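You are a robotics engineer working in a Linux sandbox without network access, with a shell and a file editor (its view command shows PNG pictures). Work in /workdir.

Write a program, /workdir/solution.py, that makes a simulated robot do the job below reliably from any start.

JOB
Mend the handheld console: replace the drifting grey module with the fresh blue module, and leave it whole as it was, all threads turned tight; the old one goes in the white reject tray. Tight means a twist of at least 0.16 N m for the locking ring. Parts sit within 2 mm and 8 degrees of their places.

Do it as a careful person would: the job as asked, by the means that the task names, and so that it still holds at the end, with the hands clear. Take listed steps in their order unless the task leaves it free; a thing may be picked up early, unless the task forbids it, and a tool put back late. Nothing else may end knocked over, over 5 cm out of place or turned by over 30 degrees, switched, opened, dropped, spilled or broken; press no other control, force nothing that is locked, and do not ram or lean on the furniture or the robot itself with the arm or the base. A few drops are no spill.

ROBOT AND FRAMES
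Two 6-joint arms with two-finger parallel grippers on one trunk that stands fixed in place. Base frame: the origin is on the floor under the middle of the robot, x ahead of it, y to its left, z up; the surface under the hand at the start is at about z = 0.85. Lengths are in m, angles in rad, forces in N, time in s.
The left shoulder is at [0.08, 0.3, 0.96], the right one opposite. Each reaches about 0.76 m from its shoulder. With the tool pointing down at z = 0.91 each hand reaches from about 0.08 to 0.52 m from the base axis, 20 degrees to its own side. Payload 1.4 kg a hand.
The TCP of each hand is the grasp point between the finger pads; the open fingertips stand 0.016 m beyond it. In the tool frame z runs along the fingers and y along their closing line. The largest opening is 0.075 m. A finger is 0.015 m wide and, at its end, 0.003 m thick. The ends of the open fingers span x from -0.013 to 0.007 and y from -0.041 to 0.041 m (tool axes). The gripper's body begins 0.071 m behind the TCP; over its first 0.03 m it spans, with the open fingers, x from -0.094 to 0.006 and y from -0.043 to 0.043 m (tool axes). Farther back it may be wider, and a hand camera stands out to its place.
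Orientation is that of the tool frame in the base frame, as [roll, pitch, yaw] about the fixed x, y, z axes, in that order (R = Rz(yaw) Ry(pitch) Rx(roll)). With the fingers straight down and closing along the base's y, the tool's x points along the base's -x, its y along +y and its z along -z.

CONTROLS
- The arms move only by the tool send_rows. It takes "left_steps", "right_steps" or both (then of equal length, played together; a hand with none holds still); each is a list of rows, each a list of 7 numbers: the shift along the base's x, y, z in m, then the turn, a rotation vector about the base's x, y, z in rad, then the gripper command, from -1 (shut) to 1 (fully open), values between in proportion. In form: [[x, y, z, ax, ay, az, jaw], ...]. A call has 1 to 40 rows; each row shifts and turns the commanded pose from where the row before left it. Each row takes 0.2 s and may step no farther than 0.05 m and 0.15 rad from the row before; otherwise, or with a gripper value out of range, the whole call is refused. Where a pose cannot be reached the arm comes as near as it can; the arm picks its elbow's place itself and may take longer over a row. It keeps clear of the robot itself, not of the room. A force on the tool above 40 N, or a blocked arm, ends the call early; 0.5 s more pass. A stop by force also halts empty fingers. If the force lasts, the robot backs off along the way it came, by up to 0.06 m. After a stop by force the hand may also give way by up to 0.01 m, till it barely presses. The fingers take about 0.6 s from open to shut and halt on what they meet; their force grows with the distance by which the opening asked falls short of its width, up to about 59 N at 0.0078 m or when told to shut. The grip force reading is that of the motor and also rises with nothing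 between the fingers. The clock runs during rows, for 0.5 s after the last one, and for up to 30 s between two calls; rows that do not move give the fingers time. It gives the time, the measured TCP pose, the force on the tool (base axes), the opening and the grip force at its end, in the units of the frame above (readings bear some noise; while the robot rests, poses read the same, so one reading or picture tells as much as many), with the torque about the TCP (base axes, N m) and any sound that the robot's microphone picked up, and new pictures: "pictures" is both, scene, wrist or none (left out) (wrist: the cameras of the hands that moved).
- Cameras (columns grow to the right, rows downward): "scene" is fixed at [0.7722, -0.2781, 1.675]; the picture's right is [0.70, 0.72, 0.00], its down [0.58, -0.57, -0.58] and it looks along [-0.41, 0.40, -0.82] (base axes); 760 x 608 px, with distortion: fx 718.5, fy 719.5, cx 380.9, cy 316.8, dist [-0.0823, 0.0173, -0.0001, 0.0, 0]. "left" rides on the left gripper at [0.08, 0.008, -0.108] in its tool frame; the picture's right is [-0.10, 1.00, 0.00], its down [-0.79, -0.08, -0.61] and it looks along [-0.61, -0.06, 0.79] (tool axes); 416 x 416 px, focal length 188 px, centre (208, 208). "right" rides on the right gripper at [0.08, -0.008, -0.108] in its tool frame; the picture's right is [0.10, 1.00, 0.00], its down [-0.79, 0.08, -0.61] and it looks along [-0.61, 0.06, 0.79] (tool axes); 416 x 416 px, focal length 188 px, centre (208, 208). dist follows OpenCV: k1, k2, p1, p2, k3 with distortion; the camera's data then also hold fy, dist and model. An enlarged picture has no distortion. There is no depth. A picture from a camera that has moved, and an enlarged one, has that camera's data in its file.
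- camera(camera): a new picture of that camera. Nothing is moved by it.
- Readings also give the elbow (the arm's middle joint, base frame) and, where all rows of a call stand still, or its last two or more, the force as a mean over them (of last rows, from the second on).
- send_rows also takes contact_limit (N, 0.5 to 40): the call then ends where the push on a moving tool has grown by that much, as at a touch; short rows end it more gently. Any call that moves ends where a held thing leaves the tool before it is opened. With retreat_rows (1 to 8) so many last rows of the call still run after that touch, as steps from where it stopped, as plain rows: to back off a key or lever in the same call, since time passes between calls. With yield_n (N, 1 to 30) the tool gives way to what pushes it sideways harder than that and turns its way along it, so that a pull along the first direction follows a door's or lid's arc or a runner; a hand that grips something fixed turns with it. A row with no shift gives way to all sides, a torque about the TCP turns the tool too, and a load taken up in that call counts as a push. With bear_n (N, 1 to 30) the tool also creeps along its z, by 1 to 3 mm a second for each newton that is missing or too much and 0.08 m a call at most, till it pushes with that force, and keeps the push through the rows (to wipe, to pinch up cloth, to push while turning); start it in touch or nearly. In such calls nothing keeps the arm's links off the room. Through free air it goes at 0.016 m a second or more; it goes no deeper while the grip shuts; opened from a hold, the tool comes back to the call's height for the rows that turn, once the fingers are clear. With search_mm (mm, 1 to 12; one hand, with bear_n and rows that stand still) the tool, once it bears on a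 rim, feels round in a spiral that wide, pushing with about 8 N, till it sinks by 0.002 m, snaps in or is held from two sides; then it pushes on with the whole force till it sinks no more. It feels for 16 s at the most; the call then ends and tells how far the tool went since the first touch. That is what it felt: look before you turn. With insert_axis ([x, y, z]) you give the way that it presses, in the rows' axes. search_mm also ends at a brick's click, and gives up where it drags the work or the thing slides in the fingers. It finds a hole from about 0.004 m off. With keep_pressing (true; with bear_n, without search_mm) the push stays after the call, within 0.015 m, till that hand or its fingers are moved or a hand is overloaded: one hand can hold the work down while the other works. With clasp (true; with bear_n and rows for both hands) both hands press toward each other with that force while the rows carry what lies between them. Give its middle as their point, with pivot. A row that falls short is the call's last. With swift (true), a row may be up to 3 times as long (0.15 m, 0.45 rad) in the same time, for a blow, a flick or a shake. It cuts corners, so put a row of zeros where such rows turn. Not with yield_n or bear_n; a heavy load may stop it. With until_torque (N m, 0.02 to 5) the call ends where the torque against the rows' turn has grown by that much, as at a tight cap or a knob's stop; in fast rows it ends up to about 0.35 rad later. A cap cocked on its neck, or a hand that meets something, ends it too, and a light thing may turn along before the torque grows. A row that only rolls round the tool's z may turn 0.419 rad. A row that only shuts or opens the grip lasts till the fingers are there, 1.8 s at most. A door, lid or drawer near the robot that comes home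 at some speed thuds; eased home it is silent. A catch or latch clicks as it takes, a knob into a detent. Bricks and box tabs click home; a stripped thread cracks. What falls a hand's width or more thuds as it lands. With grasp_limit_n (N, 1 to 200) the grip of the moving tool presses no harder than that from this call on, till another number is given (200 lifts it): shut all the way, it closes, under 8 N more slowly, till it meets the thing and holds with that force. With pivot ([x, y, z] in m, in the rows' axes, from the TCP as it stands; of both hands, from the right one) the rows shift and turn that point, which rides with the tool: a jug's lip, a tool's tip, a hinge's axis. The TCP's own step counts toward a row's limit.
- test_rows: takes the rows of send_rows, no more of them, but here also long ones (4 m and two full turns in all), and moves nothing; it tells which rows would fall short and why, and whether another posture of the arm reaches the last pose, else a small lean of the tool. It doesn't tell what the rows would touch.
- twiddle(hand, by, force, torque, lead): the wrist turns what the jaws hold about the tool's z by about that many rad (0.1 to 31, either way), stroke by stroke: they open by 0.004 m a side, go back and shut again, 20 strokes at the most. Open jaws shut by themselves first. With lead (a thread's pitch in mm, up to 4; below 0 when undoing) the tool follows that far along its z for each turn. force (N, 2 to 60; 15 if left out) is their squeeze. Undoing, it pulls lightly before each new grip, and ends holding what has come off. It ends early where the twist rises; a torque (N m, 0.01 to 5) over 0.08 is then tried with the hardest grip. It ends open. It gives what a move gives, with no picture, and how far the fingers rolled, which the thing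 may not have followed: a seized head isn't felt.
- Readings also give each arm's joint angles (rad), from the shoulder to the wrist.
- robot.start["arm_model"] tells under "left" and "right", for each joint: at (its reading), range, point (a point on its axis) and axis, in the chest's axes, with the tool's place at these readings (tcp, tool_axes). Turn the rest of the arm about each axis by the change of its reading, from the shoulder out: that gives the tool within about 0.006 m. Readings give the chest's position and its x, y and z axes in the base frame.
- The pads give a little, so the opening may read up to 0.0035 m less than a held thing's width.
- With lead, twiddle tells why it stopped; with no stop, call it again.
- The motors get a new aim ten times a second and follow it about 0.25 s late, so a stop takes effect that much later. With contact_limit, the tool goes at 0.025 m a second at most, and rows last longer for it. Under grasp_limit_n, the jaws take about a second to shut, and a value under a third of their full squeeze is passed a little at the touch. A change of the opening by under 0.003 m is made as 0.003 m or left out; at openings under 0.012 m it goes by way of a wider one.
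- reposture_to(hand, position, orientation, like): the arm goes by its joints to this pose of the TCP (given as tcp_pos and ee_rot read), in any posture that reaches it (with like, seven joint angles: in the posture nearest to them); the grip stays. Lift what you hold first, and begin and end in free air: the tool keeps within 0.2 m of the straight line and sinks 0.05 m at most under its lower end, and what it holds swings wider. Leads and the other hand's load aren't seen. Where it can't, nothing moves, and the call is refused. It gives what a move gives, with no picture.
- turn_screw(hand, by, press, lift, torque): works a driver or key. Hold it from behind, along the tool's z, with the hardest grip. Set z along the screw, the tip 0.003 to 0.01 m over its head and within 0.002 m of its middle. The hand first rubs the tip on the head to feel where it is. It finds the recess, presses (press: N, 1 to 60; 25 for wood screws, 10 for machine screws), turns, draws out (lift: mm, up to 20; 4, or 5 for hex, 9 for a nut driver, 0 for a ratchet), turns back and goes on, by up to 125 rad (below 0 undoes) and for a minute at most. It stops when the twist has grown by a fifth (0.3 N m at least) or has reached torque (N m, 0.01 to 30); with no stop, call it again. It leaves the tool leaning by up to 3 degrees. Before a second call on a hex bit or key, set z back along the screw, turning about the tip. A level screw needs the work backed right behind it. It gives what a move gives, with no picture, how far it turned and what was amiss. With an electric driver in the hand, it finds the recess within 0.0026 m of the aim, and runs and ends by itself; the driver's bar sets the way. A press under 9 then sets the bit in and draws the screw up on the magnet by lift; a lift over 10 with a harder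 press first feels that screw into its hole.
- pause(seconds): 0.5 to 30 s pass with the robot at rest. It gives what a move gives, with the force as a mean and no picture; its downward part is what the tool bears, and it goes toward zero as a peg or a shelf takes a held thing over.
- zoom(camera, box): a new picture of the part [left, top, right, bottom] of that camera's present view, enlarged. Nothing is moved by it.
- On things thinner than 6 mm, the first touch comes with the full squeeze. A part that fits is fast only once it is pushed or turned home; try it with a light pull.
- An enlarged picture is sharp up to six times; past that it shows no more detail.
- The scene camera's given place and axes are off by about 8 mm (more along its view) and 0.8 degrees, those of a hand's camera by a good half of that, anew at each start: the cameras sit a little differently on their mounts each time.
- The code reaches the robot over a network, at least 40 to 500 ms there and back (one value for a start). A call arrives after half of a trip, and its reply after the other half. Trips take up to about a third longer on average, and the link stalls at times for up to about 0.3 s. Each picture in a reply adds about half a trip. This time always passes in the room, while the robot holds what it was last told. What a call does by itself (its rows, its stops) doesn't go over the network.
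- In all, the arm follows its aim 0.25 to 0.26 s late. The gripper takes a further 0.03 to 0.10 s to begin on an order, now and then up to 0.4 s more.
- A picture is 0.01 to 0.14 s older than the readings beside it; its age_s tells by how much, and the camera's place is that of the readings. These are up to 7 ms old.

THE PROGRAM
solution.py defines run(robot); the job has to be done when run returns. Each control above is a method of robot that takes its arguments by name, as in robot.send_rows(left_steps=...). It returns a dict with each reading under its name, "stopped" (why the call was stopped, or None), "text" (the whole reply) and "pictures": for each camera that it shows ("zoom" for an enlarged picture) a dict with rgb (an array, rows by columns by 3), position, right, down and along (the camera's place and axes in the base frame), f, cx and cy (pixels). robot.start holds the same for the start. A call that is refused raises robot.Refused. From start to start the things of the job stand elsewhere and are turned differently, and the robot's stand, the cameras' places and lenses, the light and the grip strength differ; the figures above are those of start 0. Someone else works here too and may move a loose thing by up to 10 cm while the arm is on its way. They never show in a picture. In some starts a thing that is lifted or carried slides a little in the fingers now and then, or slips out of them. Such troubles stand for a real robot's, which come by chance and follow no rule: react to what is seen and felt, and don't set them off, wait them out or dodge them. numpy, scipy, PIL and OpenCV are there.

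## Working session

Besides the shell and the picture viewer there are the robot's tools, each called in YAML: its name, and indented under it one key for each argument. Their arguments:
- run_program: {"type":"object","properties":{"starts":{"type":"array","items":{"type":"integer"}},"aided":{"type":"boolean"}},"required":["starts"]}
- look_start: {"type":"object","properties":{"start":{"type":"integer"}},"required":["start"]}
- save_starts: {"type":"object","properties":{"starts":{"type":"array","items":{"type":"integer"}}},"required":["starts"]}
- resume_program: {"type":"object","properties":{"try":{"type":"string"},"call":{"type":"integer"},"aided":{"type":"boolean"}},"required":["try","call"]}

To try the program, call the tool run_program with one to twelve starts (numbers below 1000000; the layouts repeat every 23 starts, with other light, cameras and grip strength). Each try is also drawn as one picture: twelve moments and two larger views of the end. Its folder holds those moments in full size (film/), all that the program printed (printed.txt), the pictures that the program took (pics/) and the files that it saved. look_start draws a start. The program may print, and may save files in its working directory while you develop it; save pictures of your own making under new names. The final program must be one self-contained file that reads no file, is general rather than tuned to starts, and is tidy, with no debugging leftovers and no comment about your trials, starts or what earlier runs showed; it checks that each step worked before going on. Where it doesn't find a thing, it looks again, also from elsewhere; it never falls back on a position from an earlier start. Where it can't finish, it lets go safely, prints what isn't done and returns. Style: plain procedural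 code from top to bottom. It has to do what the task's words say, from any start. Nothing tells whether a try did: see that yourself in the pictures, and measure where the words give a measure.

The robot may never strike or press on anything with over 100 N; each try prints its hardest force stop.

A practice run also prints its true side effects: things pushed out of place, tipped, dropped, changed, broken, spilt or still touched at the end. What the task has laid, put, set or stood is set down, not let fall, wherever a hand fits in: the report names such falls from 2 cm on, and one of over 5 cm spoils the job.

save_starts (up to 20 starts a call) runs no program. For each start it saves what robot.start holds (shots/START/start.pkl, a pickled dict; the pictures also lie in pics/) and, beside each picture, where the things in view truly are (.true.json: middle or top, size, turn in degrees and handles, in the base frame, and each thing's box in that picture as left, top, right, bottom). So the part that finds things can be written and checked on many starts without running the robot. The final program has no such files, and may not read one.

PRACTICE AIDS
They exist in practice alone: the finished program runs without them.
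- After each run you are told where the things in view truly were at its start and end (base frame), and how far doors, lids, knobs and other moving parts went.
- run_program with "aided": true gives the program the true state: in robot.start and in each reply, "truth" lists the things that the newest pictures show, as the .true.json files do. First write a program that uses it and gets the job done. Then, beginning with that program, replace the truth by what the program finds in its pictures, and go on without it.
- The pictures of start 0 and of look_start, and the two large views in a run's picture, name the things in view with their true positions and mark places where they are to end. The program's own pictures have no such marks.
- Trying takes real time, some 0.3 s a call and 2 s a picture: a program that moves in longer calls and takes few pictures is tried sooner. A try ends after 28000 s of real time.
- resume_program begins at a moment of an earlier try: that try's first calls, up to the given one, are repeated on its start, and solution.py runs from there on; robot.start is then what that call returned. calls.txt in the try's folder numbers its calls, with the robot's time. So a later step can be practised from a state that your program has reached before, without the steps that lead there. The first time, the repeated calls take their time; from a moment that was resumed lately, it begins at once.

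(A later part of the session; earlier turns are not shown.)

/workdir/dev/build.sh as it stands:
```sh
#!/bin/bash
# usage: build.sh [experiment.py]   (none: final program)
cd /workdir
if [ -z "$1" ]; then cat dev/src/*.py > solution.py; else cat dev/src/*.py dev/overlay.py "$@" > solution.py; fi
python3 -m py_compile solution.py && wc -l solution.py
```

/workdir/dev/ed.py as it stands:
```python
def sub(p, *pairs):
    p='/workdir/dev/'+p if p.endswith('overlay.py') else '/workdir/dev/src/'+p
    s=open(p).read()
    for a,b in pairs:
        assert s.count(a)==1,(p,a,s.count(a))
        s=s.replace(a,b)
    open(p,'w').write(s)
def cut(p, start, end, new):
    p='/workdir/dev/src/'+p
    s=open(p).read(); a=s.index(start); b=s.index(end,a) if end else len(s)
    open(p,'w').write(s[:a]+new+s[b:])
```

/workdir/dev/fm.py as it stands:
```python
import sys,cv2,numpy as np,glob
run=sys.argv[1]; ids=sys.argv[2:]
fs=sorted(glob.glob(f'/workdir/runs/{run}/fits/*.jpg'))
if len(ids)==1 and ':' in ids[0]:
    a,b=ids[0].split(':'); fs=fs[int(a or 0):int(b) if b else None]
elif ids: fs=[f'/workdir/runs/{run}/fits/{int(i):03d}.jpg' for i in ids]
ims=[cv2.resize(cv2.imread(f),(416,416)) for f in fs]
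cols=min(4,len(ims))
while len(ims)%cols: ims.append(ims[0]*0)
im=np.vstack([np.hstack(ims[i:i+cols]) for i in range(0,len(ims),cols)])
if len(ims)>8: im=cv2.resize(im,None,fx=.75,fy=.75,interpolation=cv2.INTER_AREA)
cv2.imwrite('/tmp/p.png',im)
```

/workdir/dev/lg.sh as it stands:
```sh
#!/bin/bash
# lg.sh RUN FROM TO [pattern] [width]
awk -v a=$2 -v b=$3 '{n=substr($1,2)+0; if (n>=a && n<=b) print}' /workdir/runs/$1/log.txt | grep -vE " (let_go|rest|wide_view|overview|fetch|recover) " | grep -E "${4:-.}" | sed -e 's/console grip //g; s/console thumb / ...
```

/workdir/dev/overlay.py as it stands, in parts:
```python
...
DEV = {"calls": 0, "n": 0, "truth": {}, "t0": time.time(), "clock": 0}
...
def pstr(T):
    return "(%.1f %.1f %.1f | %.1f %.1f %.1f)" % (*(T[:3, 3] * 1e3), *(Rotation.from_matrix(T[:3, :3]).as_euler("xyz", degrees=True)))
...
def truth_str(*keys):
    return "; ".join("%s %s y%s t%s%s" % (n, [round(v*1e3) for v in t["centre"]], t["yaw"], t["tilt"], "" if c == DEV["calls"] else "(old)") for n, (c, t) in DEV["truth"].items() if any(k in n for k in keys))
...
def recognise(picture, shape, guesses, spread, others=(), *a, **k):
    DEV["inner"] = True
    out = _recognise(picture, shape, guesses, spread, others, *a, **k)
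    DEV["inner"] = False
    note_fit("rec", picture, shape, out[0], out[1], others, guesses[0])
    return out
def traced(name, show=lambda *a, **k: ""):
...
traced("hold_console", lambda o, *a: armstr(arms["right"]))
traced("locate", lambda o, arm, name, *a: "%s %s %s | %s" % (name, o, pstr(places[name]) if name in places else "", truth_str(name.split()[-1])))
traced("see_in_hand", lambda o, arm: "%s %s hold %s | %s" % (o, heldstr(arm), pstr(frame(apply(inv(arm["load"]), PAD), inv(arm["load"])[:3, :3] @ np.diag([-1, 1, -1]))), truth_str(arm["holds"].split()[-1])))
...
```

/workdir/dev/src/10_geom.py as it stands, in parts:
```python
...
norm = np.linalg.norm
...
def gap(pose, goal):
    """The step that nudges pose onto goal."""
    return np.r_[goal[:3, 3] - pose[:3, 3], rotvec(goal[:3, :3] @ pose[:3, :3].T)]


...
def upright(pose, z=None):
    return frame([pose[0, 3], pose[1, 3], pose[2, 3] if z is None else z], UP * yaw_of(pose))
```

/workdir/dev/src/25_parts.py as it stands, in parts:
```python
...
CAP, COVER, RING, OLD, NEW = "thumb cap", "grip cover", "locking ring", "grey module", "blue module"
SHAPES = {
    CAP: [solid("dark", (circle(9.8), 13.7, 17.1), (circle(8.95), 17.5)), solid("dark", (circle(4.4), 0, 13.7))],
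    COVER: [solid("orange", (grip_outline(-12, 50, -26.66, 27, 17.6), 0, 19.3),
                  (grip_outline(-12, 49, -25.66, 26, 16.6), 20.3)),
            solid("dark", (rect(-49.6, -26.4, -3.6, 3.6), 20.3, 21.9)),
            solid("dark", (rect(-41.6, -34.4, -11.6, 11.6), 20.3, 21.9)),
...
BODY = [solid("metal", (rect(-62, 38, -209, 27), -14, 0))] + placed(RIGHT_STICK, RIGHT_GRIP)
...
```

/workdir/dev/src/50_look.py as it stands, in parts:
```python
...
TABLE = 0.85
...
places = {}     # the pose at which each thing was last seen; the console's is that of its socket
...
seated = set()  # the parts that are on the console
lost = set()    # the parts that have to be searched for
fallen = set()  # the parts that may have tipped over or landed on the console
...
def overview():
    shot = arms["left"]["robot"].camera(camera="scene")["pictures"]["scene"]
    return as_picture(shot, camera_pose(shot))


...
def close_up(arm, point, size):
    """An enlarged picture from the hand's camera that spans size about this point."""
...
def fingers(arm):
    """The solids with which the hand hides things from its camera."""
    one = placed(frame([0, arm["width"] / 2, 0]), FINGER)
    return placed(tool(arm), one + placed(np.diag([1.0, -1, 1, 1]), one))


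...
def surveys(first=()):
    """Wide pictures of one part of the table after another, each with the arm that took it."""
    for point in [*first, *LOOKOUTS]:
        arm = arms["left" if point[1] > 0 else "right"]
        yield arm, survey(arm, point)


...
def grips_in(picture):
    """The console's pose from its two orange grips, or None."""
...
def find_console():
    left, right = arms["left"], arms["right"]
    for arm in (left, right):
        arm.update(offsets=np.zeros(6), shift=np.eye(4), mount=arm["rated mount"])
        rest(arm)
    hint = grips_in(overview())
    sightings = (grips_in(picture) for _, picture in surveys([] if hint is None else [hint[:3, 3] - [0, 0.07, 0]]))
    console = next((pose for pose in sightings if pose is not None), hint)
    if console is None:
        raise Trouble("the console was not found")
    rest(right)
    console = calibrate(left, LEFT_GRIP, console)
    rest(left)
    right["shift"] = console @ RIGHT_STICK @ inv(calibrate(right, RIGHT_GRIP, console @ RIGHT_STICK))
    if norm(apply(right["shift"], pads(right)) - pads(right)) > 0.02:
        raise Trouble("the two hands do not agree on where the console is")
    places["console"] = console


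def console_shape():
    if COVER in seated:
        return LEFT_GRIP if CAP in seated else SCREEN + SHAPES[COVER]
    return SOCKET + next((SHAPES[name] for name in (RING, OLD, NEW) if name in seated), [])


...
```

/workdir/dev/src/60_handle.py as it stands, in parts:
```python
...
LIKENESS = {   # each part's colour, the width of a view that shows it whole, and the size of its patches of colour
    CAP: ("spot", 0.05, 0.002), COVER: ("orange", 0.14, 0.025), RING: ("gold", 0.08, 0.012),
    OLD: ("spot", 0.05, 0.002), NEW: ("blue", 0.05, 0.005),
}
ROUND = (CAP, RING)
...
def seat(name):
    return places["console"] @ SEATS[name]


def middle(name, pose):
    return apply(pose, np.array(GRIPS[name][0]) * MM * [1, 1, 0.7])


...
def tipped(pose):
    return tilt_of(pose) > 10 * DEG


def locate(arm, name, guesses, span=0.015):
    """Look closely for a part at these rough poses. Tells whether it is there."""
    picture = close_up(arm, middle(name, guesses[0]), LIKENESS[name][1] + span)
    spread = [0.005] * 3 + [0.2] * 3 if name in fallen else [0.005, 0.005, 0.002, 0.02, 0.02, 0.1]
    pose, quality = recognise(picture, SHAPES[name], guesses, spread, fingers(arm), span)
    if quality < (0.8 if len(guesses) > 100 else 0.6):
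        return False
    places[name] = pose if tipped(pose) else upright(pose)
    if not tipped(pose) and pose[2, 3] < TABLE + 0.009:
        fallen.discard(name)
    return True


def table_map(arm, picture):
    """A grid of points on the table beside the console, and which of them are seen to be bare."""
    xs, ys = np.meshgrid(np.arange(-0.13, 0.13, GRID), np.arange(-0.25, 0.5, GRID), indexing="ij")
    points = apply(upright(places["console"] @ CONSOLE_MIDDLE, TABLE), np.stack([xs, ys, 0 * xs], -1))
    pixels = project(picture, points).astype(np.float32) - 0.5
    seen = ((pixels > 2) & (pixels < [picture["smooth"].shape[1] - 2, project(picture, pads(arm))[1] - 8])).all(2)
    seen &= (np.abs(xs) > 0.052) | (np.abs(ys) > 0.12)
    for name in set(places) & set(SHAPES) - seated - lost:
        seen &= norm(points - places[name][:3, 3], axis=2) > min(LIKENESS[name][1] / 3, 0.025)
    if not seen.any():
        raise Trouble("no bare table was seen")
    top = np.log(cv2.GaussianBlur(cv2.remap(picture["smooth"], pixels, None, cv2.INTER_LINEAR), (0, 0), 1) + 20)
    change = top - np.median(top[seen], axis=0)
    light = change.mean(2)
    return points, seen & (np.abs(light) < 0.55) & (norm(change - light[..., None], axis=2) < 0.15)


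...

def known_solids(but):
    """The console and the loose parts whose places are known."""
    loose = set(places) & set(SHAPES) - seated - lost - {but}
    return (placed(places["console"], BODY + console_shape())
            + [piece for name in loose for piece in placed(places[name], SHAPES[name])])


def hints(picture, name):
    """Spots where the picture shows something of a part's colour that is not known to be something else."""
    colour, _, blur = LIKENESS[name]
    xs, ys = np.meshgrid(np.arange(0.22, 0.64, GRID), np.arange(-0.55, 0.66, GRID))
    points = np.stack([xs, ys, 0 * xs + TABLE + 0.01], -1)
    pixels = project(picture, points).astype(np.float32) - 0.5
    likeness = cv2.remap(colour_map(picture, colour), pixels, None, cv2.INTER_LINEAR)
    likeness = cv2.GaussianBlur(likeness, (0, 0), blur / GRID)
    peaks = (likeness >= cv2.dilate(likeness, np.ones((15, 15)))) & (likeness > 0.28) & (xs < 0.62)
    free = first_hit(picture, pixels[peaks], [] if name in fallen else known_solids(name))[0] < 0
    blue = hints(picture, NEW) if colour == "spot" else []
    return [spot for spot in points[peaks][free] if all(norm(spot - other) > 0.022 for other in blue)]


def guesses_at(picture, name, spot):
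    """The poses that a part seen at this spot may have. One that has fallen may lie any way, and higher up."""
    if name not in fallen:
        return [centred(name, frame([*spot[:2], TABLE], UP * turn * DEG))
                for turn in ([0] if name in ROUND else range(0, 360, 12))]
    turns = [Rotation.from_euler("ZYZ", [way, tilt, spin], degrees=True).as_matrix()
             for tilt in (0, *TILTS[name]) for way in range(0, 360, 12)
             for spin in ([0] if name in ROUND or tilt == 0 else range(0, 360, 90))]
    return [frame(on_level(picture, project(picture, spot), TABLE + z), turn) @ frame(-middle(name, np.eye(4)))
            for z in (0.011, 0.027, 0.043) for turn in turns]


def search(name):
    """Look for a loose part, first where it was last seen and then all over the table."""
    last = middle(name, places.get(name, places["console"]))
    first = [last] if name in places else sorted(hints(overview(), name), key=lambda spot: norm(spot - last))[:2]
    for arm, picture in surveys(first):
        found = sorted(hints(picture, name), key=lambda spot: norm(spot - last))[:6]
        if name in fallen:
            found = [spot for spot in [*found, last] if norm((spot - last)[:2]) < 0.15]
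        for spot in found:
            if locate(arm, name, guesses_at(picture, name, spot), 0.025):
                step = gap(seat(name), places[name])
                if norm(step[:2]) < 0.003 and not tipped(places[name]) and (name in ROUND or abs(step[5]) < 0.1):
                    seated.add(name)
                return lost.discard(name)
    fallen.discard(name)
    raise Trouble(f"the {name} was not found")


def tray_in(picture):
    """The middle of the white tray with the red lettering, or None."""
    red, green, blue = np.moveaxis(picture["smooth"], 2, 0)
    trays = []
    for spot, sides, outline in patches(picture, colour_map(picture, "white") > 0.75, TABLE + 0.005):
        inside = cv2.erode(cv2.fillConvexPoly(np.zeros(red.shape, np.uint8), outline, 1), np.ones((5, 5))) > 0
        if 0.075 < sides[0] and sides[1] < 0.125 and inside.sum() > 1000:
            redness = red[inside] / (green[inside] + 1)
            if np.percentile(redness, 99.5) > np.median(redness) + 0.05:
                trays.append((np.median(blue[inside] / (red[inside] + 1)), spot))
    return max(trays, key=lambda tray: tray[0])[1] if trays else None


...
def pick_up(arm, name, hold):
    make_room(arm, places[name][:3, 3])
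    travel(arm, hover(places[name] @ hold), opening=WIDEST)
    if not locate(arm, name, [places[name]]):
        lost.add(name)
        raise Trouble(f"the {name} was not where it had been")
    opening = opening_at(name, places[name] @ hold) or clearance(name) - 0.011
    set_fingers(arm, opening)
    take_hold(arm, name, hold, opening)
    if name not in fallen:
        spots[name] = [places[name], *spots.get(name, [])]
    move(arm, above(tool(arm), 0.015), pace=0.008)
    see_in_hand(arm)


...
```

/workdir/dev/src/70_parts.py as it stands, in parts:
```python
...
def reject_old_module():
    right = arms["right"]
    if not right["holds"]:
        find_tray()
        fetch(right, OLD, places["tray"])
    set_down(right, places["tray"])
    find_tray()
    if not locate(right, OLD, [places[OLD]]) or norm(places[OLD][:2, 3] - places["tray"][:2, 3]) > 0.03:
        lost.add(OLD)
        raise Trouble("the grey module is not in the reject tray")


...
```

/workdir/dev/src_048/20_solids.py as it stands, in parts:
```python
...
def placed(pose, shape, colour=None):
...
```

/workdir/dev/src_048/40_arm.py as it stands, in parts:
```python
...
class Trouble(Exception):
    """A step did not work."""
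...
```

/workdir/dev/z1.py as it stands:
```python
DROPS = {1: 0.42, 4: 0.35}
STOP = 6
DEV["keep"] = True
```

```bash
cd /workdir; python3 dev/fm.py 048_start32 51 52 53; cp /tmp/p.png /tmp/p1.png; python3 dev/fm.py 052_start9 109 15 21 55; python3 -c "
import cv2,numpy as np
a=cv2.imread('/tmp/p1.png');b=cv2.imread('/tmp/p.png');w=max(a.shape[1],b.shape[1])
f=lambda x:np.pad(x,((0,0),(0,w-x.shape[1]),(0,0)))
cv2.imwrite('/tmp/p.png',np.vstack([f(a),f(b)]))"
```

```text
(no output)
```

View /tmp/p.png

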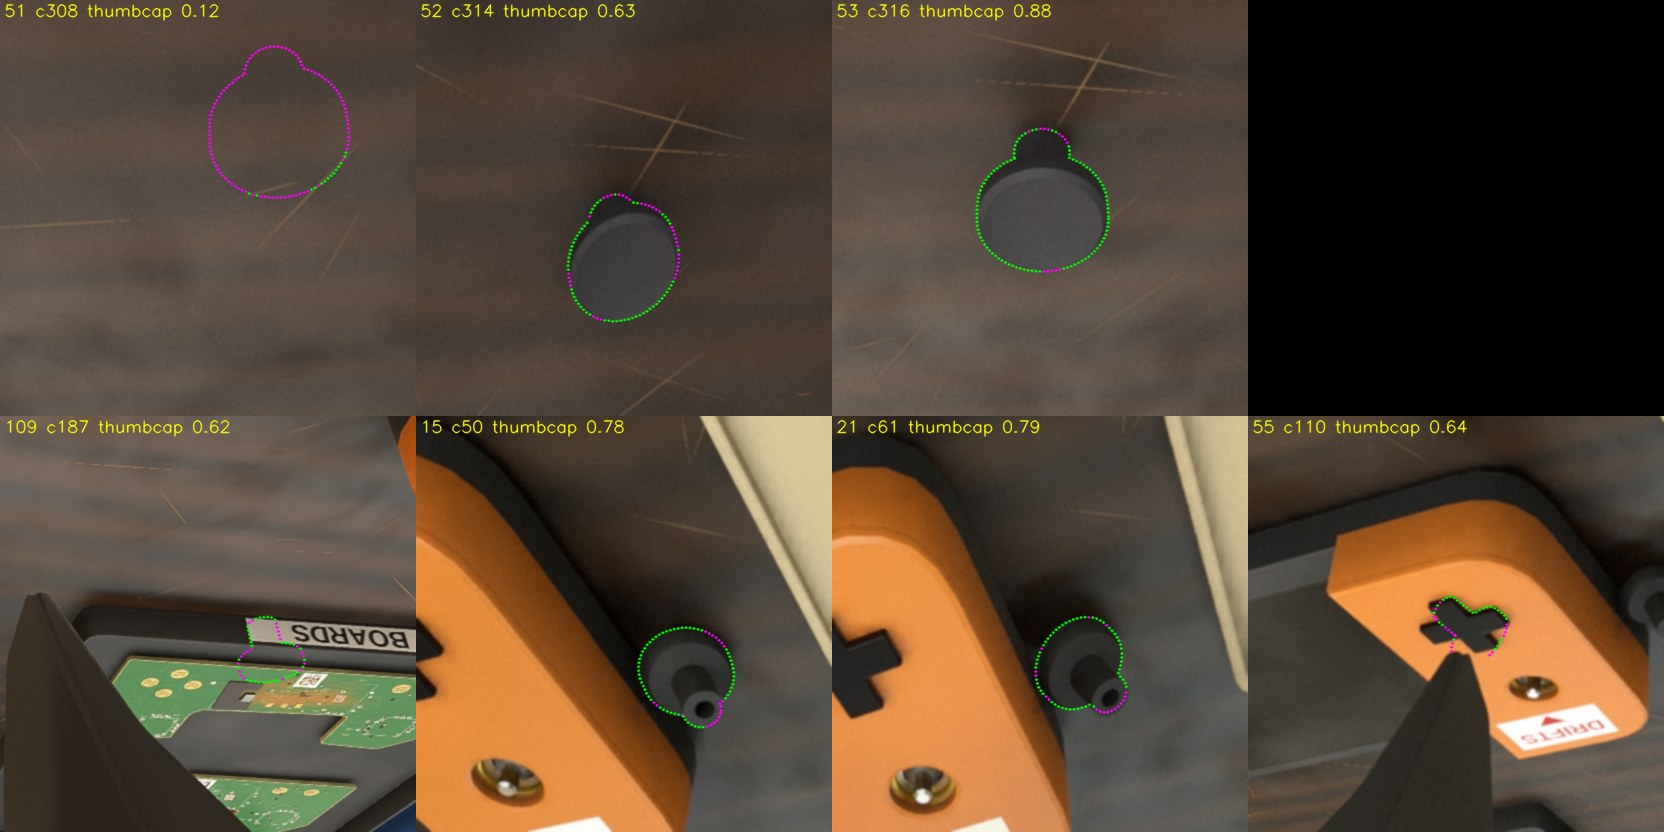

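```bash
cd /workdir; cat > /tmp/e.py <<'E'
import sys; sys.path.insert(0,'/workdir/dev')
from ed import *
cut('60_handle.py','def locate','def table_map','''def known_solids(but):
    """The console and the loose parts whose places are known."""
    loose = set(places) & set(SHAPES) - seated - lost - {but}
    return (placed(places["console"], BODY + console_shape())
            + [piece for name in sorted(loose) for piece in placed(places[name], SHAPES[name])])


def match(arm, name, guesses, span, others=()):
    """Look closely for a part at these rough poses. Gives the best pose and the share of outline that matches."""
    picture = close_up(arm, middle(name, guesses[0]), LIKENESS[name][1] + span)
    spread = [0.005] * 3 + [0.2] * 3 if name in fallen else [0.005, 0.005, 0.002, 0.02, 0.02, 0.1]
    return recognise(picture, SHAPES[name], guesses, spread, [*fingers(arm), *others], span)


def note_place(name, pose):
    places[name] = pose if tipped(pose) else upright(pose)
    lost.discard(name)
    if not tipped(pose) and pose[2, 3] < TABLE + 0.009:
        fallen.discard(name)


def locate(arm, name):
    """Check that a loose part is about where it should be, and correct its place."""
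    pose, quality = match(arm, name, [places[name]], 0.015, known_solids(name))
    if quality < 0.6:
        lost.add(name)
        raise Trouble(f"the {name} was not where it should be")
    note_place(name, pose)


''')
s=open('/workdir/dev/src/60_handle.py').read()
a=s.rindex('def known_solids'); b=s.index('def hints')
open('/workdir/dev/src/60_handle.py','w').write(s[:a]+s[b:])
cut('60_handle.py','def search','def tray_in','''def sightings(name):
    """Close looks at what might be a part, first where it was last seen and then all over the table."""
    last = middle(name, places.get(name, places["console"]))
    first = [last] if name in places else sorted(hints(overview(), name), key=lambda spot: norm(spot - last))[:2]
    for arm, picture in surveys(first):
        found = sorted(hints(picture, name), key=lambda spot: norm(spot - last))[:6]
        if name in fallen:
            found = [spot for spot in [*found[:4], last] if norm((spot - last)[:2]) < 0.15]
        for spot in found:
            yield match(arm, name, guesses_at(picture, name, spot), 0.025)


def search(name):
    """Find a loose part: take the first clear sighting, or else the best of them all."""
    best, bar = None, 0.75 if name in fallen else 0.6
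    for pose, quality in sightings(name):
        if quality > bar:
            best, bar = pose, quality
        if quality > 0.82:
            break
    if best is None:
        fallen.discard(name)
        raise Trouble(f"the {name} was not found")
    note_place(name, best)
    step = gap(seat(name), places[name])
    if norm(step[:2]) < 0.003 and not tipped(best) and (name in ROUND or abs(step[5]) < 0.1):
        seated.add(name)


''')
sub('60_handle.py',('''    if not locate(arm, name, [places[name]]):
        lost.add(name)
        raise Trouble(f"the {name} was not where it had been")
''','''    locate(arm, name)
'''),
('''    if not locate(arm, name, [places[name]]):
        lost.add(name)
        fallen.add(name)
        raise Trouble(f"the {name} did not stay as it was set down")
''','''    try:
        locate(arm, name)
    except Trouble:
        fallen.add(name)
        raise
'''))
sub('70_parts.py',('''    if not locate(right, OLD, [places[OLD]]) or norm(places[OLD][:2, 3] - places["tray"][:2, 3]) > 0.03:
        lost.add(OLD)
''','''    locate(right, OLD)
    if norm(places[OLD][:2, 3] - places["tray"][:2, 3]) > 0.03:
'''))
sub('50_look.py',('''    sightings = (grips_in(picture) for _, picture in surveys([] if hint is None else [hint[:3, 3] - [0, 0.07, 0]]))
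    console = next((pose for pose in sightings if pose is not None), hint)''','''    poses = (grips_in(picture) for _, picture in surveys([] if hint is None else [hint[:3, 3] - [0, 0.07, 0]]))
    console = next((pose for pose in poses if pose is not None), hint)'''))
sub('overlay.py',('''traced("locate", lambda o, arm, name, *a: "%s %s %s | %s" % (name, o, pstr(places[name]) if name in places else "", truth_str(name.split()[-1])))''',
'''traced("locate", lambda o, arm, name, *a: "%s %s %s | %s" % (name, True, pstr(places[name]) if name in places else "", truth_str(name.split()[-1])))
traced("note_place", lambda o, name, p: "%s %s | %s" % (name, pstr(p), truth_str(name.split()[-1])))'''))
E
python3 /tmp/e.py; grep -n "locate(" dev/src/*.py; dev/build.sh dev/drop.py dev/z1.py
```

```text
dev/src/60_handle.py:57:def locate(arm, name):
dev/src/60_handle.py:297:    locate(arm, name)
dev/src/60_handle.py:331:        locate(arm, name)
dev/src/70_parts.py:84:    locate(right, OLD)
1744 solution.py
```

```bash
cd /workdir; cat > dev/z1.py <<'E'
DROPS = {1: 0.42, 5: None, 6: None, 7: None, 9: None, 10: None}
DEV["keep"] = True
E
dev/build.sh dev/drop.py dev/z1.py
```

```text
1743 solution.py
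```

run_program:
  starts: [13,1,3,6]
  aided: true

```text
start 13: the program ran to its end; ended at 1193 s after 633 calls; force stops 0; side effects: none; picture: runs/053_start13/film.png
truly, at the start (base frame, m): fresh blue module middle [0.379, 0.277, 0.861], turned 89.0 degrees; console grip cover middle [0.47, 0.161, 0.874], turned -90.0 degrees; console thumb cap middle [0.482, 0.161, 0.887], turned -90.0 degrees; white reject tray top [0.46, -0.135, 0.854], turned -90.0 degrees; spares tray middle [0.46, 0.275, 0.853], turned -90.0 degrees; white reject tray middle [0.46, -0.135, 0.853], turned -90.0 degrees; handheld console middle [0.47, 0.07, 0.873], turned -90.0 degrees; sponge middle [0.65, 0.22, 0.866]; rubber stamp middle [0.665, 0.385, 0.889], turned -90.0 degrees; board brush middle [0.645, -0.15, 0.867], turned -10.0 degrees; repair ticket middle [0.637, 0.5, 0.85], turned -90.0 degrees; new joystick module middle [0.746, 0.21, 0.863], turned -90.0 degrees; new joystick module middle [0.746, 0.172, 0.863], turned -90.0 degrees; scrap tray middle [0.77, 0.3, 0.867], turned -90.0 degrees; new joystick module middle [0.746, 0.134, 0.863], turned -90.0 degrees; ink pad middle [0.75, 0.495, 0.858], turned -90.0 degrees
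truly, at the end (base frame, m): fresh blue module middle [0.48, 0.161, 0.875], turned -89.0 degrees; locking ring middle [0.373, 0.398, 0.858], turned 49.0 degrees; console grip cover middle [0.481, 0.478, 0.86], turned -90.0 degrees; console thumb cap middle [0.461, 0.408, 0.859], turned -79.0 degrees; drifting grey module middle [0.461, -0.136, 0.865], turned -90.0 degrees; white reject tray top [0.46, -0.135, 0.854], turned -90.0 degrees; spares tray middle [0.46, 0.275, 0.853], turned -90.0 degrees; white reject tray middle [0.46, -0.135, 0.853], turned -90.0 degrees; handheld console middle [0.469, 0.071, 0.873], turned -89.0 degrees; sponge middle [0.65, 0.22, 0.866]; rubber stamp middle [0.665, 0.385, 0.889], turned -90.0 degrees; board brush middle [0.645, -0.15, 0.867], turned -10.0 degrees; repair ticket middle [0.637, 0.5, 0.85], turned -90.0 degrees; new joystick module middle [0.746, 0.21, 0.863], turned -90.0 degrees; scrap tray middle [0.77, 0.3, 0.867], turned -90.0 degrees; ink pad middle [0.75, 0.495, 0.858], turned -90.0 degrees
Stopped because the locking ring was not where it should be. Not done: put on the locking ring; tighten the locking ring; put on the grip cover; put on the thumb cap
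clock 1193 calls 633 cpu 187 ["[('thumb cap', 0.42, [485, 231, 866], 0)]", 'dropped@44', "[('grey module', 0.13, [379, -4, 861], 0)]", 'dropped@167', 'the blue module was not where it should be@199', "[('blue module', 0.57, [443, 165, 875], 0)]", 'dropped@230', "[('locking ring', 0.3, [373, 398, 858], 180)]", 'dropped@268', 'the locking ring was not where it should be@315', 'the locking ring was not where it should be@369', 'the locking ring was not where it should be@420', 'the locking ring was not where it should be@475', 'the locking ring was not where it should be@524', 'the locking ring was not where it should be@578', 'the locking ring was not where it should be@628']

start 1: the program ran to its end; ended at 327 s after 155 calls; force stops 0; side effects: none; picture: runs/053_start1/film.png
truly, at the start (base frame, m): fresh blue module middle [0.372, 0.084, 0.861], turned 9.0 degrees; console grip cover middle [0.47, 0.111, 0.874], turned -90.0 degrees; console thumb cap middle [0.482, 0.111, 0.887], turned -90.0 degrees; white reject tray top [0.46, -0.185, 0.854], turned -90.0 degrees; spares tray middle [0.46, 0.225, 0.853], turned -90.0 degrees; white reject tray middle [0.46, -0.185, 0.853], turned -90.0 degrees; board brush middle [0.645, -0.2, 0.867], turned -10.0 degrees; rubber stamp middle [0.665, 0.335, 0.889], turned -90.0 degrees; repair ticket middle [0.637, 0.45, 0.85], turned -90.0 degrees; sponge middle [0.65, 0.17, 0.866]; handheld console middle [0.47, 0.02, 0.873], turned -90.0 degrees; flux-stained main board middle [0.663, -0.05, 0.854], turned -90.0 degrees; ink pad middle [0.75, 0.445, 0.858], turned -90.0 degrees; scrap tray middle [0.77, 0.25, 0.867], turned -90.0 degrees; new joystick module middle [0.746, 0.16, 0.863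], turned -90.0 degrees; worn joystick module middle [0.773, 0.272, 0.863], turned -90.0 degrees
truly, at the end (base frame, m): fresh blue module middle [0.372, 0.084, 0.861], turned 9.0 degrees; console grip cover middle [0.47, 0.111, 0.874], turned -90.0 degrees; console thumb cap middle [0.465, 0.344, 0.86], turned -35.0 degrees; drifting grey module middle [0.482, 0.11, 0.875], turned -90.0 degrees; white reject tray top [0.46, -0.185, 0.854], turned -90.0 degrees; spares tray middle [0.46, 0.224, 0.853], turned -90.0 degrees; white reject tray middle [0.46, -0.185, 0.853], turned -90.0 degrees; rubber stamp middle [0.665, 0.335, 0.889], turned -90.0 degrees; board brush middle [0.645, -0.2, 0.867], turned -10.0 degrees; repair ticket middle [0.637, 0.45, 0.85], turned -90.0 degrees; sponge middle [0.65, 0.17, 0.866]; handheld console middle [0.47, 0.02, 0.873], turned -90.0 degrees; ink pad middle [0.75, 0.445, 0.858], turned -90.0 degrees; flux-stained main board middle [0.663, -0.05, 0.854], turned -90.0 degrees; scrap tray middle [0.77, 0.25, 0.867], turned -90.0 degrees; worn joystick module middle [0.773, 0.272, 0.863], turned -90.0 degrees
Stopped because the thumb cap was not where it should be. Not done: take off the thumb cap; take off the grip cover; take off the locking ring; take off the grey module; put the grey module in the reject tray; put on the blue module; put on the locking ring; tighten the locking ring; put on the grip cover; put on the thumb cap
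clock 327 calls 155 cpu 46 ["[('thumb cap', 0.42, [478, 176, 860], 33)]", 'dropped@44', 'the thumb cap was not where it should be@76', 'the thumb cap was not where it should be@87', 'the left hand cannot reach [0.504 0.322 0.872]@99', 'the thumb cap was not where it should be@118', 'the thumb cap was not where it should be@129', 'the thumb cap was not where it should be@140', 'the thumb cap was not where it should be@151']

start 3: the program ran to its end; ended at 261 s after 130 calls; force stops 0; side effects: none; picture: runs/053_start3/film.png
truly, at the start (base frame, m): fresh blue module middle [0.513, 0.059, 0.861], turned -11.0 degrees; console grip cover middle [0.42, 0.161, 0.874], turned -90.0 degrees; console thumb cap middle [0.432, 0.161, 0.887], turned -90.0 degrees; white reject tray top [0.41, -0.135, 0.854], turned -90.0 degrees; spares tray middle [0.41, 0.275, 0.853], turned -90.0 degrees; white reject tray middle [0.41, -0.135, 0.853], turned -90.0 degrees; sponge middle [0.6, 0.22, 0.866]; rubber stamp middle [0.615, 0.385, 0.889], turned -90.0 degrees; board brush middle [0.595, -0.15, 0.867], turned -10.0 degrees; handheld console middle [0.42, 0.07, 0.873], turned -90.0 degrees; repair ticket middle [0.587, 0.5, 0.85], turned -90.0 degrees; new joystick module middle [0.696, 0.21, 0.863], turned -90.0 degrees; scrap tray middle [0.72, 0.3, 0.867], turned -90.0 degrees; new joystick module middle [0.696, 0.172, 0.863], turned -90.0 degrees; worn joystick module middle [0.723, 0.283, 0.863], turned -50.0 degrees; worn joystick module middle [0.723, 0.322, 0.863], turned -90.0 degrees
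truly, at the end (base frame, m): fresh blue module middle [0.513, 0.059, 0.861], turned -11.0 degrees; console grip cover middle [0.447, 0.15, 0.874], turned -98.0 degrees; console thumb cap middle [0.43, 0.231, 0.858], turned -41.0 degrees; drifting grey module middle [0.458, 0.147, 0.875], turned -98.0 degrees; white reject tray top [0.41, -0.135, 0.854], turned -90.0 degrees; spares tray middle [0.404, 0.298, 0.853], turned -80.0 degrees; white reject tray middle [0.41, -0.135, 0.853], turned -90.0 degrees; rubber stamp middle [0.615, 0.385, 0.889], turned -90.0 degrees; sponge middle [0.6, 0.22, 0.866]; handheld console middle [0.434, 0.06, 0.873], turned -98.0 degrees; board brush middle [0.595, -0.15, 0.867], turned -10.0 degrees; repair ticket middle [0.587, 0.5, 0.85], turned -90.0 degrees; new joystick module middle [0.696, 0.21, 0.863], turned -90.0 degrees; scrap tray middle [0.72, 0.3, 0.867], turned -90.0 degrees; worn joystick module middle [0.723, 0.322, 0.863], turned -90.0 degrees; worn joystick module middle [0.723, 0.283, 0.863], turned -50.0 degrees
Stopped because no way was found to move the thumb cap. Not done: take off the thumb cap; take off the grip cover; take off the locking ring; take off the grey module; put the grey module in the reject tray; put on the blue module; put on the locking ring; tighten the locking ring; put on the grip cover; put on the thumb cap
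clock 261 calls 130 cpu 43 ["[('thumb cap', 0.42, [436, 221, 859], 73)]", 'dropped@44', 'stopped in row 2 (left hand): the held thing left the tool; the commanded pose is now the measured one@69', 'the fingers met something beside the thumb cap@83', 'no way was found to move the thumb cap@89', 'the fingers met something beside the thumb cap@102', 'no way was found to move the thumb cap@108', 'the fingers met something beside the thumb cap@121', 'no way was found to move the thumb cap@127']

start 6: the program ran to its end; ended at 940 s after 456 calls; force stops 0; side effects: none; picture: runs/053_start6/film.png
truly, at the start (base frame, m): fresh blue module middle [0.373, 0.086, 0.861], turned -174.0 degrees; console grip cover middle [0.47, 0.111, 0.874], turned -90.0 degrees; console thumb cap middle [0.482, 0.111, 0.887], turned -90.0 degrees; white reject tray top [0.46, -0.185, 0.854], turned -90.0 degrees; spares tray middle [0.46, 0.225, 0.853], turned -90.0 degrees; white reject tray middle [0.46, -0.185, 0.853], turned -90.0 degrees; board brush middle [0.645, -0.2, 0.867], turned -10.0 degrees; rubber stamp middle [0.665, 0.335, 0.889], turned -90.0 degrees; repair ticket middle [0.637, 0.45, 0.85], turned -90.0 degrees; sponge middle [0.65, 0.17, 0.866]; handheld console middle [0.47, 0.02, 0.873], turned -90.0 degrees; flux-stained main board middle [0.663, -0.05, 0.854], turned -90.0 degrees; ink pad middle [0.75, 0.445, 0.858], turned -90.0 degrees; scrap tray middle [0.77, 0.25, 0.867], turned -90.0 degrees; new joystick module middle [0.746, 0.16, 0.863], turned -90.0 degrees; new joystick module middle [0.746, 0.122, 0.863], turned -90.0 degrees
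truly, at the end (base frame, m): fresh blue module middle [0.48, 0.111, 0.875], turned -89.0 degrees; locking ring middle [0.48, 0.112, 0.872], turned -177.0 degrees; console grip cover middle [0.468, 0.112, 0.874], turned -90.0 degrees; console thumb cap middle [0.48, 0.112, 0.887], turned 124.0 degrees; drifting grey module middle [0.46, -0.185, 0.865], turned -89.0 degrees; white reject tray top [0.46, -0.185, 0.854], turned -90.0 degrees; spares tray middle [0.461, 0.223, 0.853], turned -88.0 degrees; white reject tray middle [0.46, -0.185, 0.853], turned -90.0 degrees; board brush middle [0.645, -0.2, 0.867], turned -10.0 degrees; rubber stamp middle [0.665, 0.335, 0.889], turned -90.0 degrees; repair ticket middle [0.637, 0.45, 0.85], turned -90.0 degrees; sponge middle [0.65, 0.17, 0.866]; handheld console middle [0.468, 0.021, 0.873], turned -89.0 degrees; ink pad middle [0.75, 0.445, 0.858], turned -90.0 degrees; flux-stained main board middle [0.663, -0.05, 0.854], turned -90.0 degrees; scrap tray middle [0.77, 0.25, 0.867], turned -90.0 degrees
clock 940 calls 456 cpu 79 ["[('thumb cap', 0.42, [473, 169, 858], 64)]", 'dropped@44', "[('grey module', 0.27, [379, -1, 861], 0)]", 'dropped@176', "[('blue module', 0.57, [448, 97, 875], 0)]", 'dropped@214', "[('locking ring', 0.38, [405, 308, 858], 0)]", 'dropped@252', "[('grip cover', 0.81, [465, 128, 874], 36)]", 'dropped@371', "[('thumb cap', 0.03, [491, 317, 859], 0)]", 'dropped@426']
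```

```bash
cd /workdir; dev/lg.sh 053_start1 44 155 "FORCED|TROUBLE|note_place|rec#|see_in" 150 | head -50
```

```text
[44 98] FORCED DROP thumb cap row 7 of 19 [('cap', [0.478, 0.176, 0.86], -95.0, 33)]
[44 98] !! TROUBLE in carry : dropped | blue module [372, 84, 861] y9.0 t0(old); cover [470, 111, 874] y-90.0 t0; cap [478, 176, 860] y-95.0 t33; cons
[51 108] rec#15 thumbcap q=0.42 (435.2 169.3 874.2 | 3.7 62.5 -85.0) d(-24.1 20.7 24.1 | 48.9 47.9 -77.7)
[52 108] rec#16 thumbcap q=0.42 (576.9 155.5 885.8 | 4.6 40.7 11.6) d(-15.8 -26.9 35.7 | 0.3 40.9 9.4)
[53 108] rec#17 thumbcap q=0.65 (507.9 112.1 866.4 | -0.4 43.5 -0.2) d(12.7 11.3 16.3 | -0.3 43.5 -0.0)
[54 108] rec#18 thumbcap q=0.42 (460.0 102.3 853.8 | -0.5 48.7 -142.0) d(4.7 5.5 3.6 | 59.1 21.0 -131.0)
[55 108] rec#19 thumbcap q=0.39 (486.3 207.9 853.5 | 0.4 49.4 0.0) d(-38.0 -14.1 3.3 | 0.4 49.4 -0.2)
[61 129] rec#20 thumbcap q=0.99 (477.3 174.6 854.7 | -1.4 32.3 155.8) d(16.3 0.7 4.6 | -44.0 7.6 150.6)
[61 129] note_place thumb cap (477.3 174.6 854.7 | -1.4 32.3 155.8) | cap [478, 176, 860] y-95.0 t33
[65 141] rec#21 thumbcap q=0.84 (477.1 177.3 853.1 | -2.0 31.4 154.9) d(-0.1 2.7 -1.6 | 0.9 0.6 -0.5)
[65 141] note_place thumb cap (477.1 177.3 853.1 | -2.0 31.4 154.9) | cap [478, 176, 860] y-95.0 t33
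[70 152] rec#23 shape2 q=0.59 (477.8 178.9 871.1 | -1.1 41.3 156.3) d(-4.3 3.1 -2.3 | 5.1 14.1 1.4)
[70 152] see_in_hand True l pads [471.5 180.2 883.4] w 10.7 F 1.3 part (480.5 177.4 869.9 | -2.7 31.5 155.4) hold (0.9 0.4 16.4 | -1.0 -15.7 179.8) | 
[72 158] rec#25 shape2 q=0.77 (488.1 320.2 859.3 | -1.2 9.1 88.1) d(0.2 3.8 -0.9 | 14.9 -2.2 0.1)
[72 158] see_in_hand True l pads [487.7 321.7 875.6] w 10.7 F 1.1 part (488.1 320.2 859.3 | -1.2 9.1 88.1) hold (-1.1 0.1 16.3 | -2.5 -6.7 179.8) | ca
[76 166] rec#26 thumbcap q=0.21 (495.8 300.0 849.8 | 0.1 0.1 87.7) d(8.1 -21.7 -0.2 | -0.1 0.1 -0.3)
[76 166] !! TROUBLE in locate : the thumb cap was not where it should be | blue module [372, 84, 861] y9.0 t0(old); cover [470, 111, 874] y-90.0 t0; c
[83 177] rec#27 thumbcap q=0.89 (496.1 321.7 850.0 | -4.8 26.4 -11.7) d(-5.0 -4.3 -0.2 | -2.0 26.8 -10.4)
[83 177] note_place thumb cap (496.1 321.7 850.0 | -4.8 26.4 -11.7) | cap [505, 318, 858] y-155.0 t66
[87 187] rec#28 thumbcap q=0.45 (496.8 321.1 849.3 | -12.9 32.3 -16.2) d(0.6 -0.7 -0.7 | -5.4 7.4 -0.6)
[87 187] !! TROUBLE in locate : the thumb cap was not where it should be | blue module [372, 84, 861] y9.0 t0(old); cover [470, 111, 874] y-90.0 t0; c
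[94 199] rec#29 thumbcap q=0.92 (496.4 321.6 850.0 | -1.1 30.2 -2.6) d(-6.8 -4.4 -0.2 | -0.4 30.2 -2.3)
[94 199] note_place thumb cap (496.4 321.6 850.0 | -1.1 30.2 -2.6) | cap [505, 318, 858] y-155.0 t66
[98 209] rec#30 thumbcap q=0.75 (494.2 320.9 850.0 | -5.9 41.6 -8.3) d(-2.2 -0.7 0.1 | -2.8 11.7 -2.8)
[98 209] note_place thumb cap (494.2 320.9 850.0 | -5.9 41.6 -8.3) | cap [505, 318, 858] y-155.0 t66
[99 213] !! TROUBLE in move : the left hand cannot reach [0.504 0.322 0.872] | blue module [372, 84, 861] y9.0 t0(old); cover [470, 111, 874] y-90.0 t
[107 231] rec#31 thumbcap q=0.67 (493.8 322.7 851.0 | -9.3 44.3 -11.2) d(-0.4 1.7 1.0 | -2.0 3.1 -0.6)
[107 231] note_place thumb cap (493.8 322.7 851.0 | -9.3 44.3 -11.2) | cap [505, 318, 858] y-155.0 t66
[112 241] see_in_hand True l pads [506.7 322.3 879.7] w 10.7 F 0.8 part (493.5 321.0 868.7 | -10.6 43.7 -10.7) hold (1.6 0.6 17.1 | 2.3 -44.9 -2.0) | 
[114 248] see_in_hand True l pads [446.4 343.8 876.4] w 10.7 F 0.2 part (446.5 341.9 859.3 | 0.3 0.4 83.3) hold (1.7 0.5 17.1 | 2.8 -45.1 -2.2) | cap 
[118 254] rec#34 thumbcap q=0.21 (460.3 341.6 850.4 | -0.2 0.0 84.0) d(12.5 0.2 0.4 | -0.1 -0.2 0.6)
[118 254] !! TROUBLE in locate : the thumb cap was not where it should be | blue module [372, 84, 861] y9.0 t0(old); cover [470, 111, 874] y-90.0 t0; 
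[125 265] rec#35 thumbcap q=0.91 (459.2 342.5 854.4 | -8.5 48.7 80.2) d(6.0 -11.5 4.3 | -40.8 34.9 78.4)
[125 265] note_place thumb cap (459.2 342.5 854.4 | -8.5 48.7 80.2) | cap [465, 344, 860] y-35.0 t90
[129 275] rec#36 thumbcap q=0.19 (454.5 339.5 852.5 | -8.6 49.7 79.6) d(-4.7 -2.9 -1.9 | -1.0 0.1 -0.6)
[129 275] !! TROUBLE in locate : the thumb cap was not where it should be | blue module [372, 84, 861] y9.0 t0(old); cover [470, 111, 874] y-90.0 t0; 
[136 287] rec#37 thumbcap q=0.88 (459.2 342.4 854.6 | -1.0 51.4 85.2) d(5.9 -11.6 4.4 | -38.8 40.7 79.4)
[136 287] note_place thumb cap (459.2 342.4 854.6 | -1.0 51.4 85.2) | cap [465, 344, 860] y-35.0 t90
[140 297] rec#38 thumbcap q=0.12 (460.2 342.0 854.6 | 0.9 49.3 84.2) d(1.0 -0.4 0.0 | 2.2 1.0 -2.4)
[140 297] !! TROUBLE in locate : the thumb cap was not where it should be | blue module [372, 84, 861] y9.0 t0(old); cover [470, 111, 874] y-90.0 t0; 
[147 308] rec#39 thumbcap q=0.88 (459.2 343.0 854.5 | -2.6 51.1 83.5) d(4.0 -13.0 4.3 | -39.1 39.8 78.6)
[147 308] note_place thumb cap (459.2 343.0 854.5 | -2.6 51.1 83.5) | cap [465, 344, 860] y-35.0 t90
[151 318] rec#40 thumbcap q=0.17 (453.4 339.8 853.9 | -0.1 51.1 85.0) d(-5.8 -3.2 -0.6 | 0.1 1.6 -0.5)
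[151 318] !! TROUBLE in locate : the thumb cap was not where it should be | blue module [372, 84, 861] y9.0 t0(old); cover [470, 111, 874] y-90.0 t0; 
```

```bash
cd /workdir; cp -r dev/src dev/src_053; dev/build.sh dev/full.py
```

```text
1706 solution.py
```

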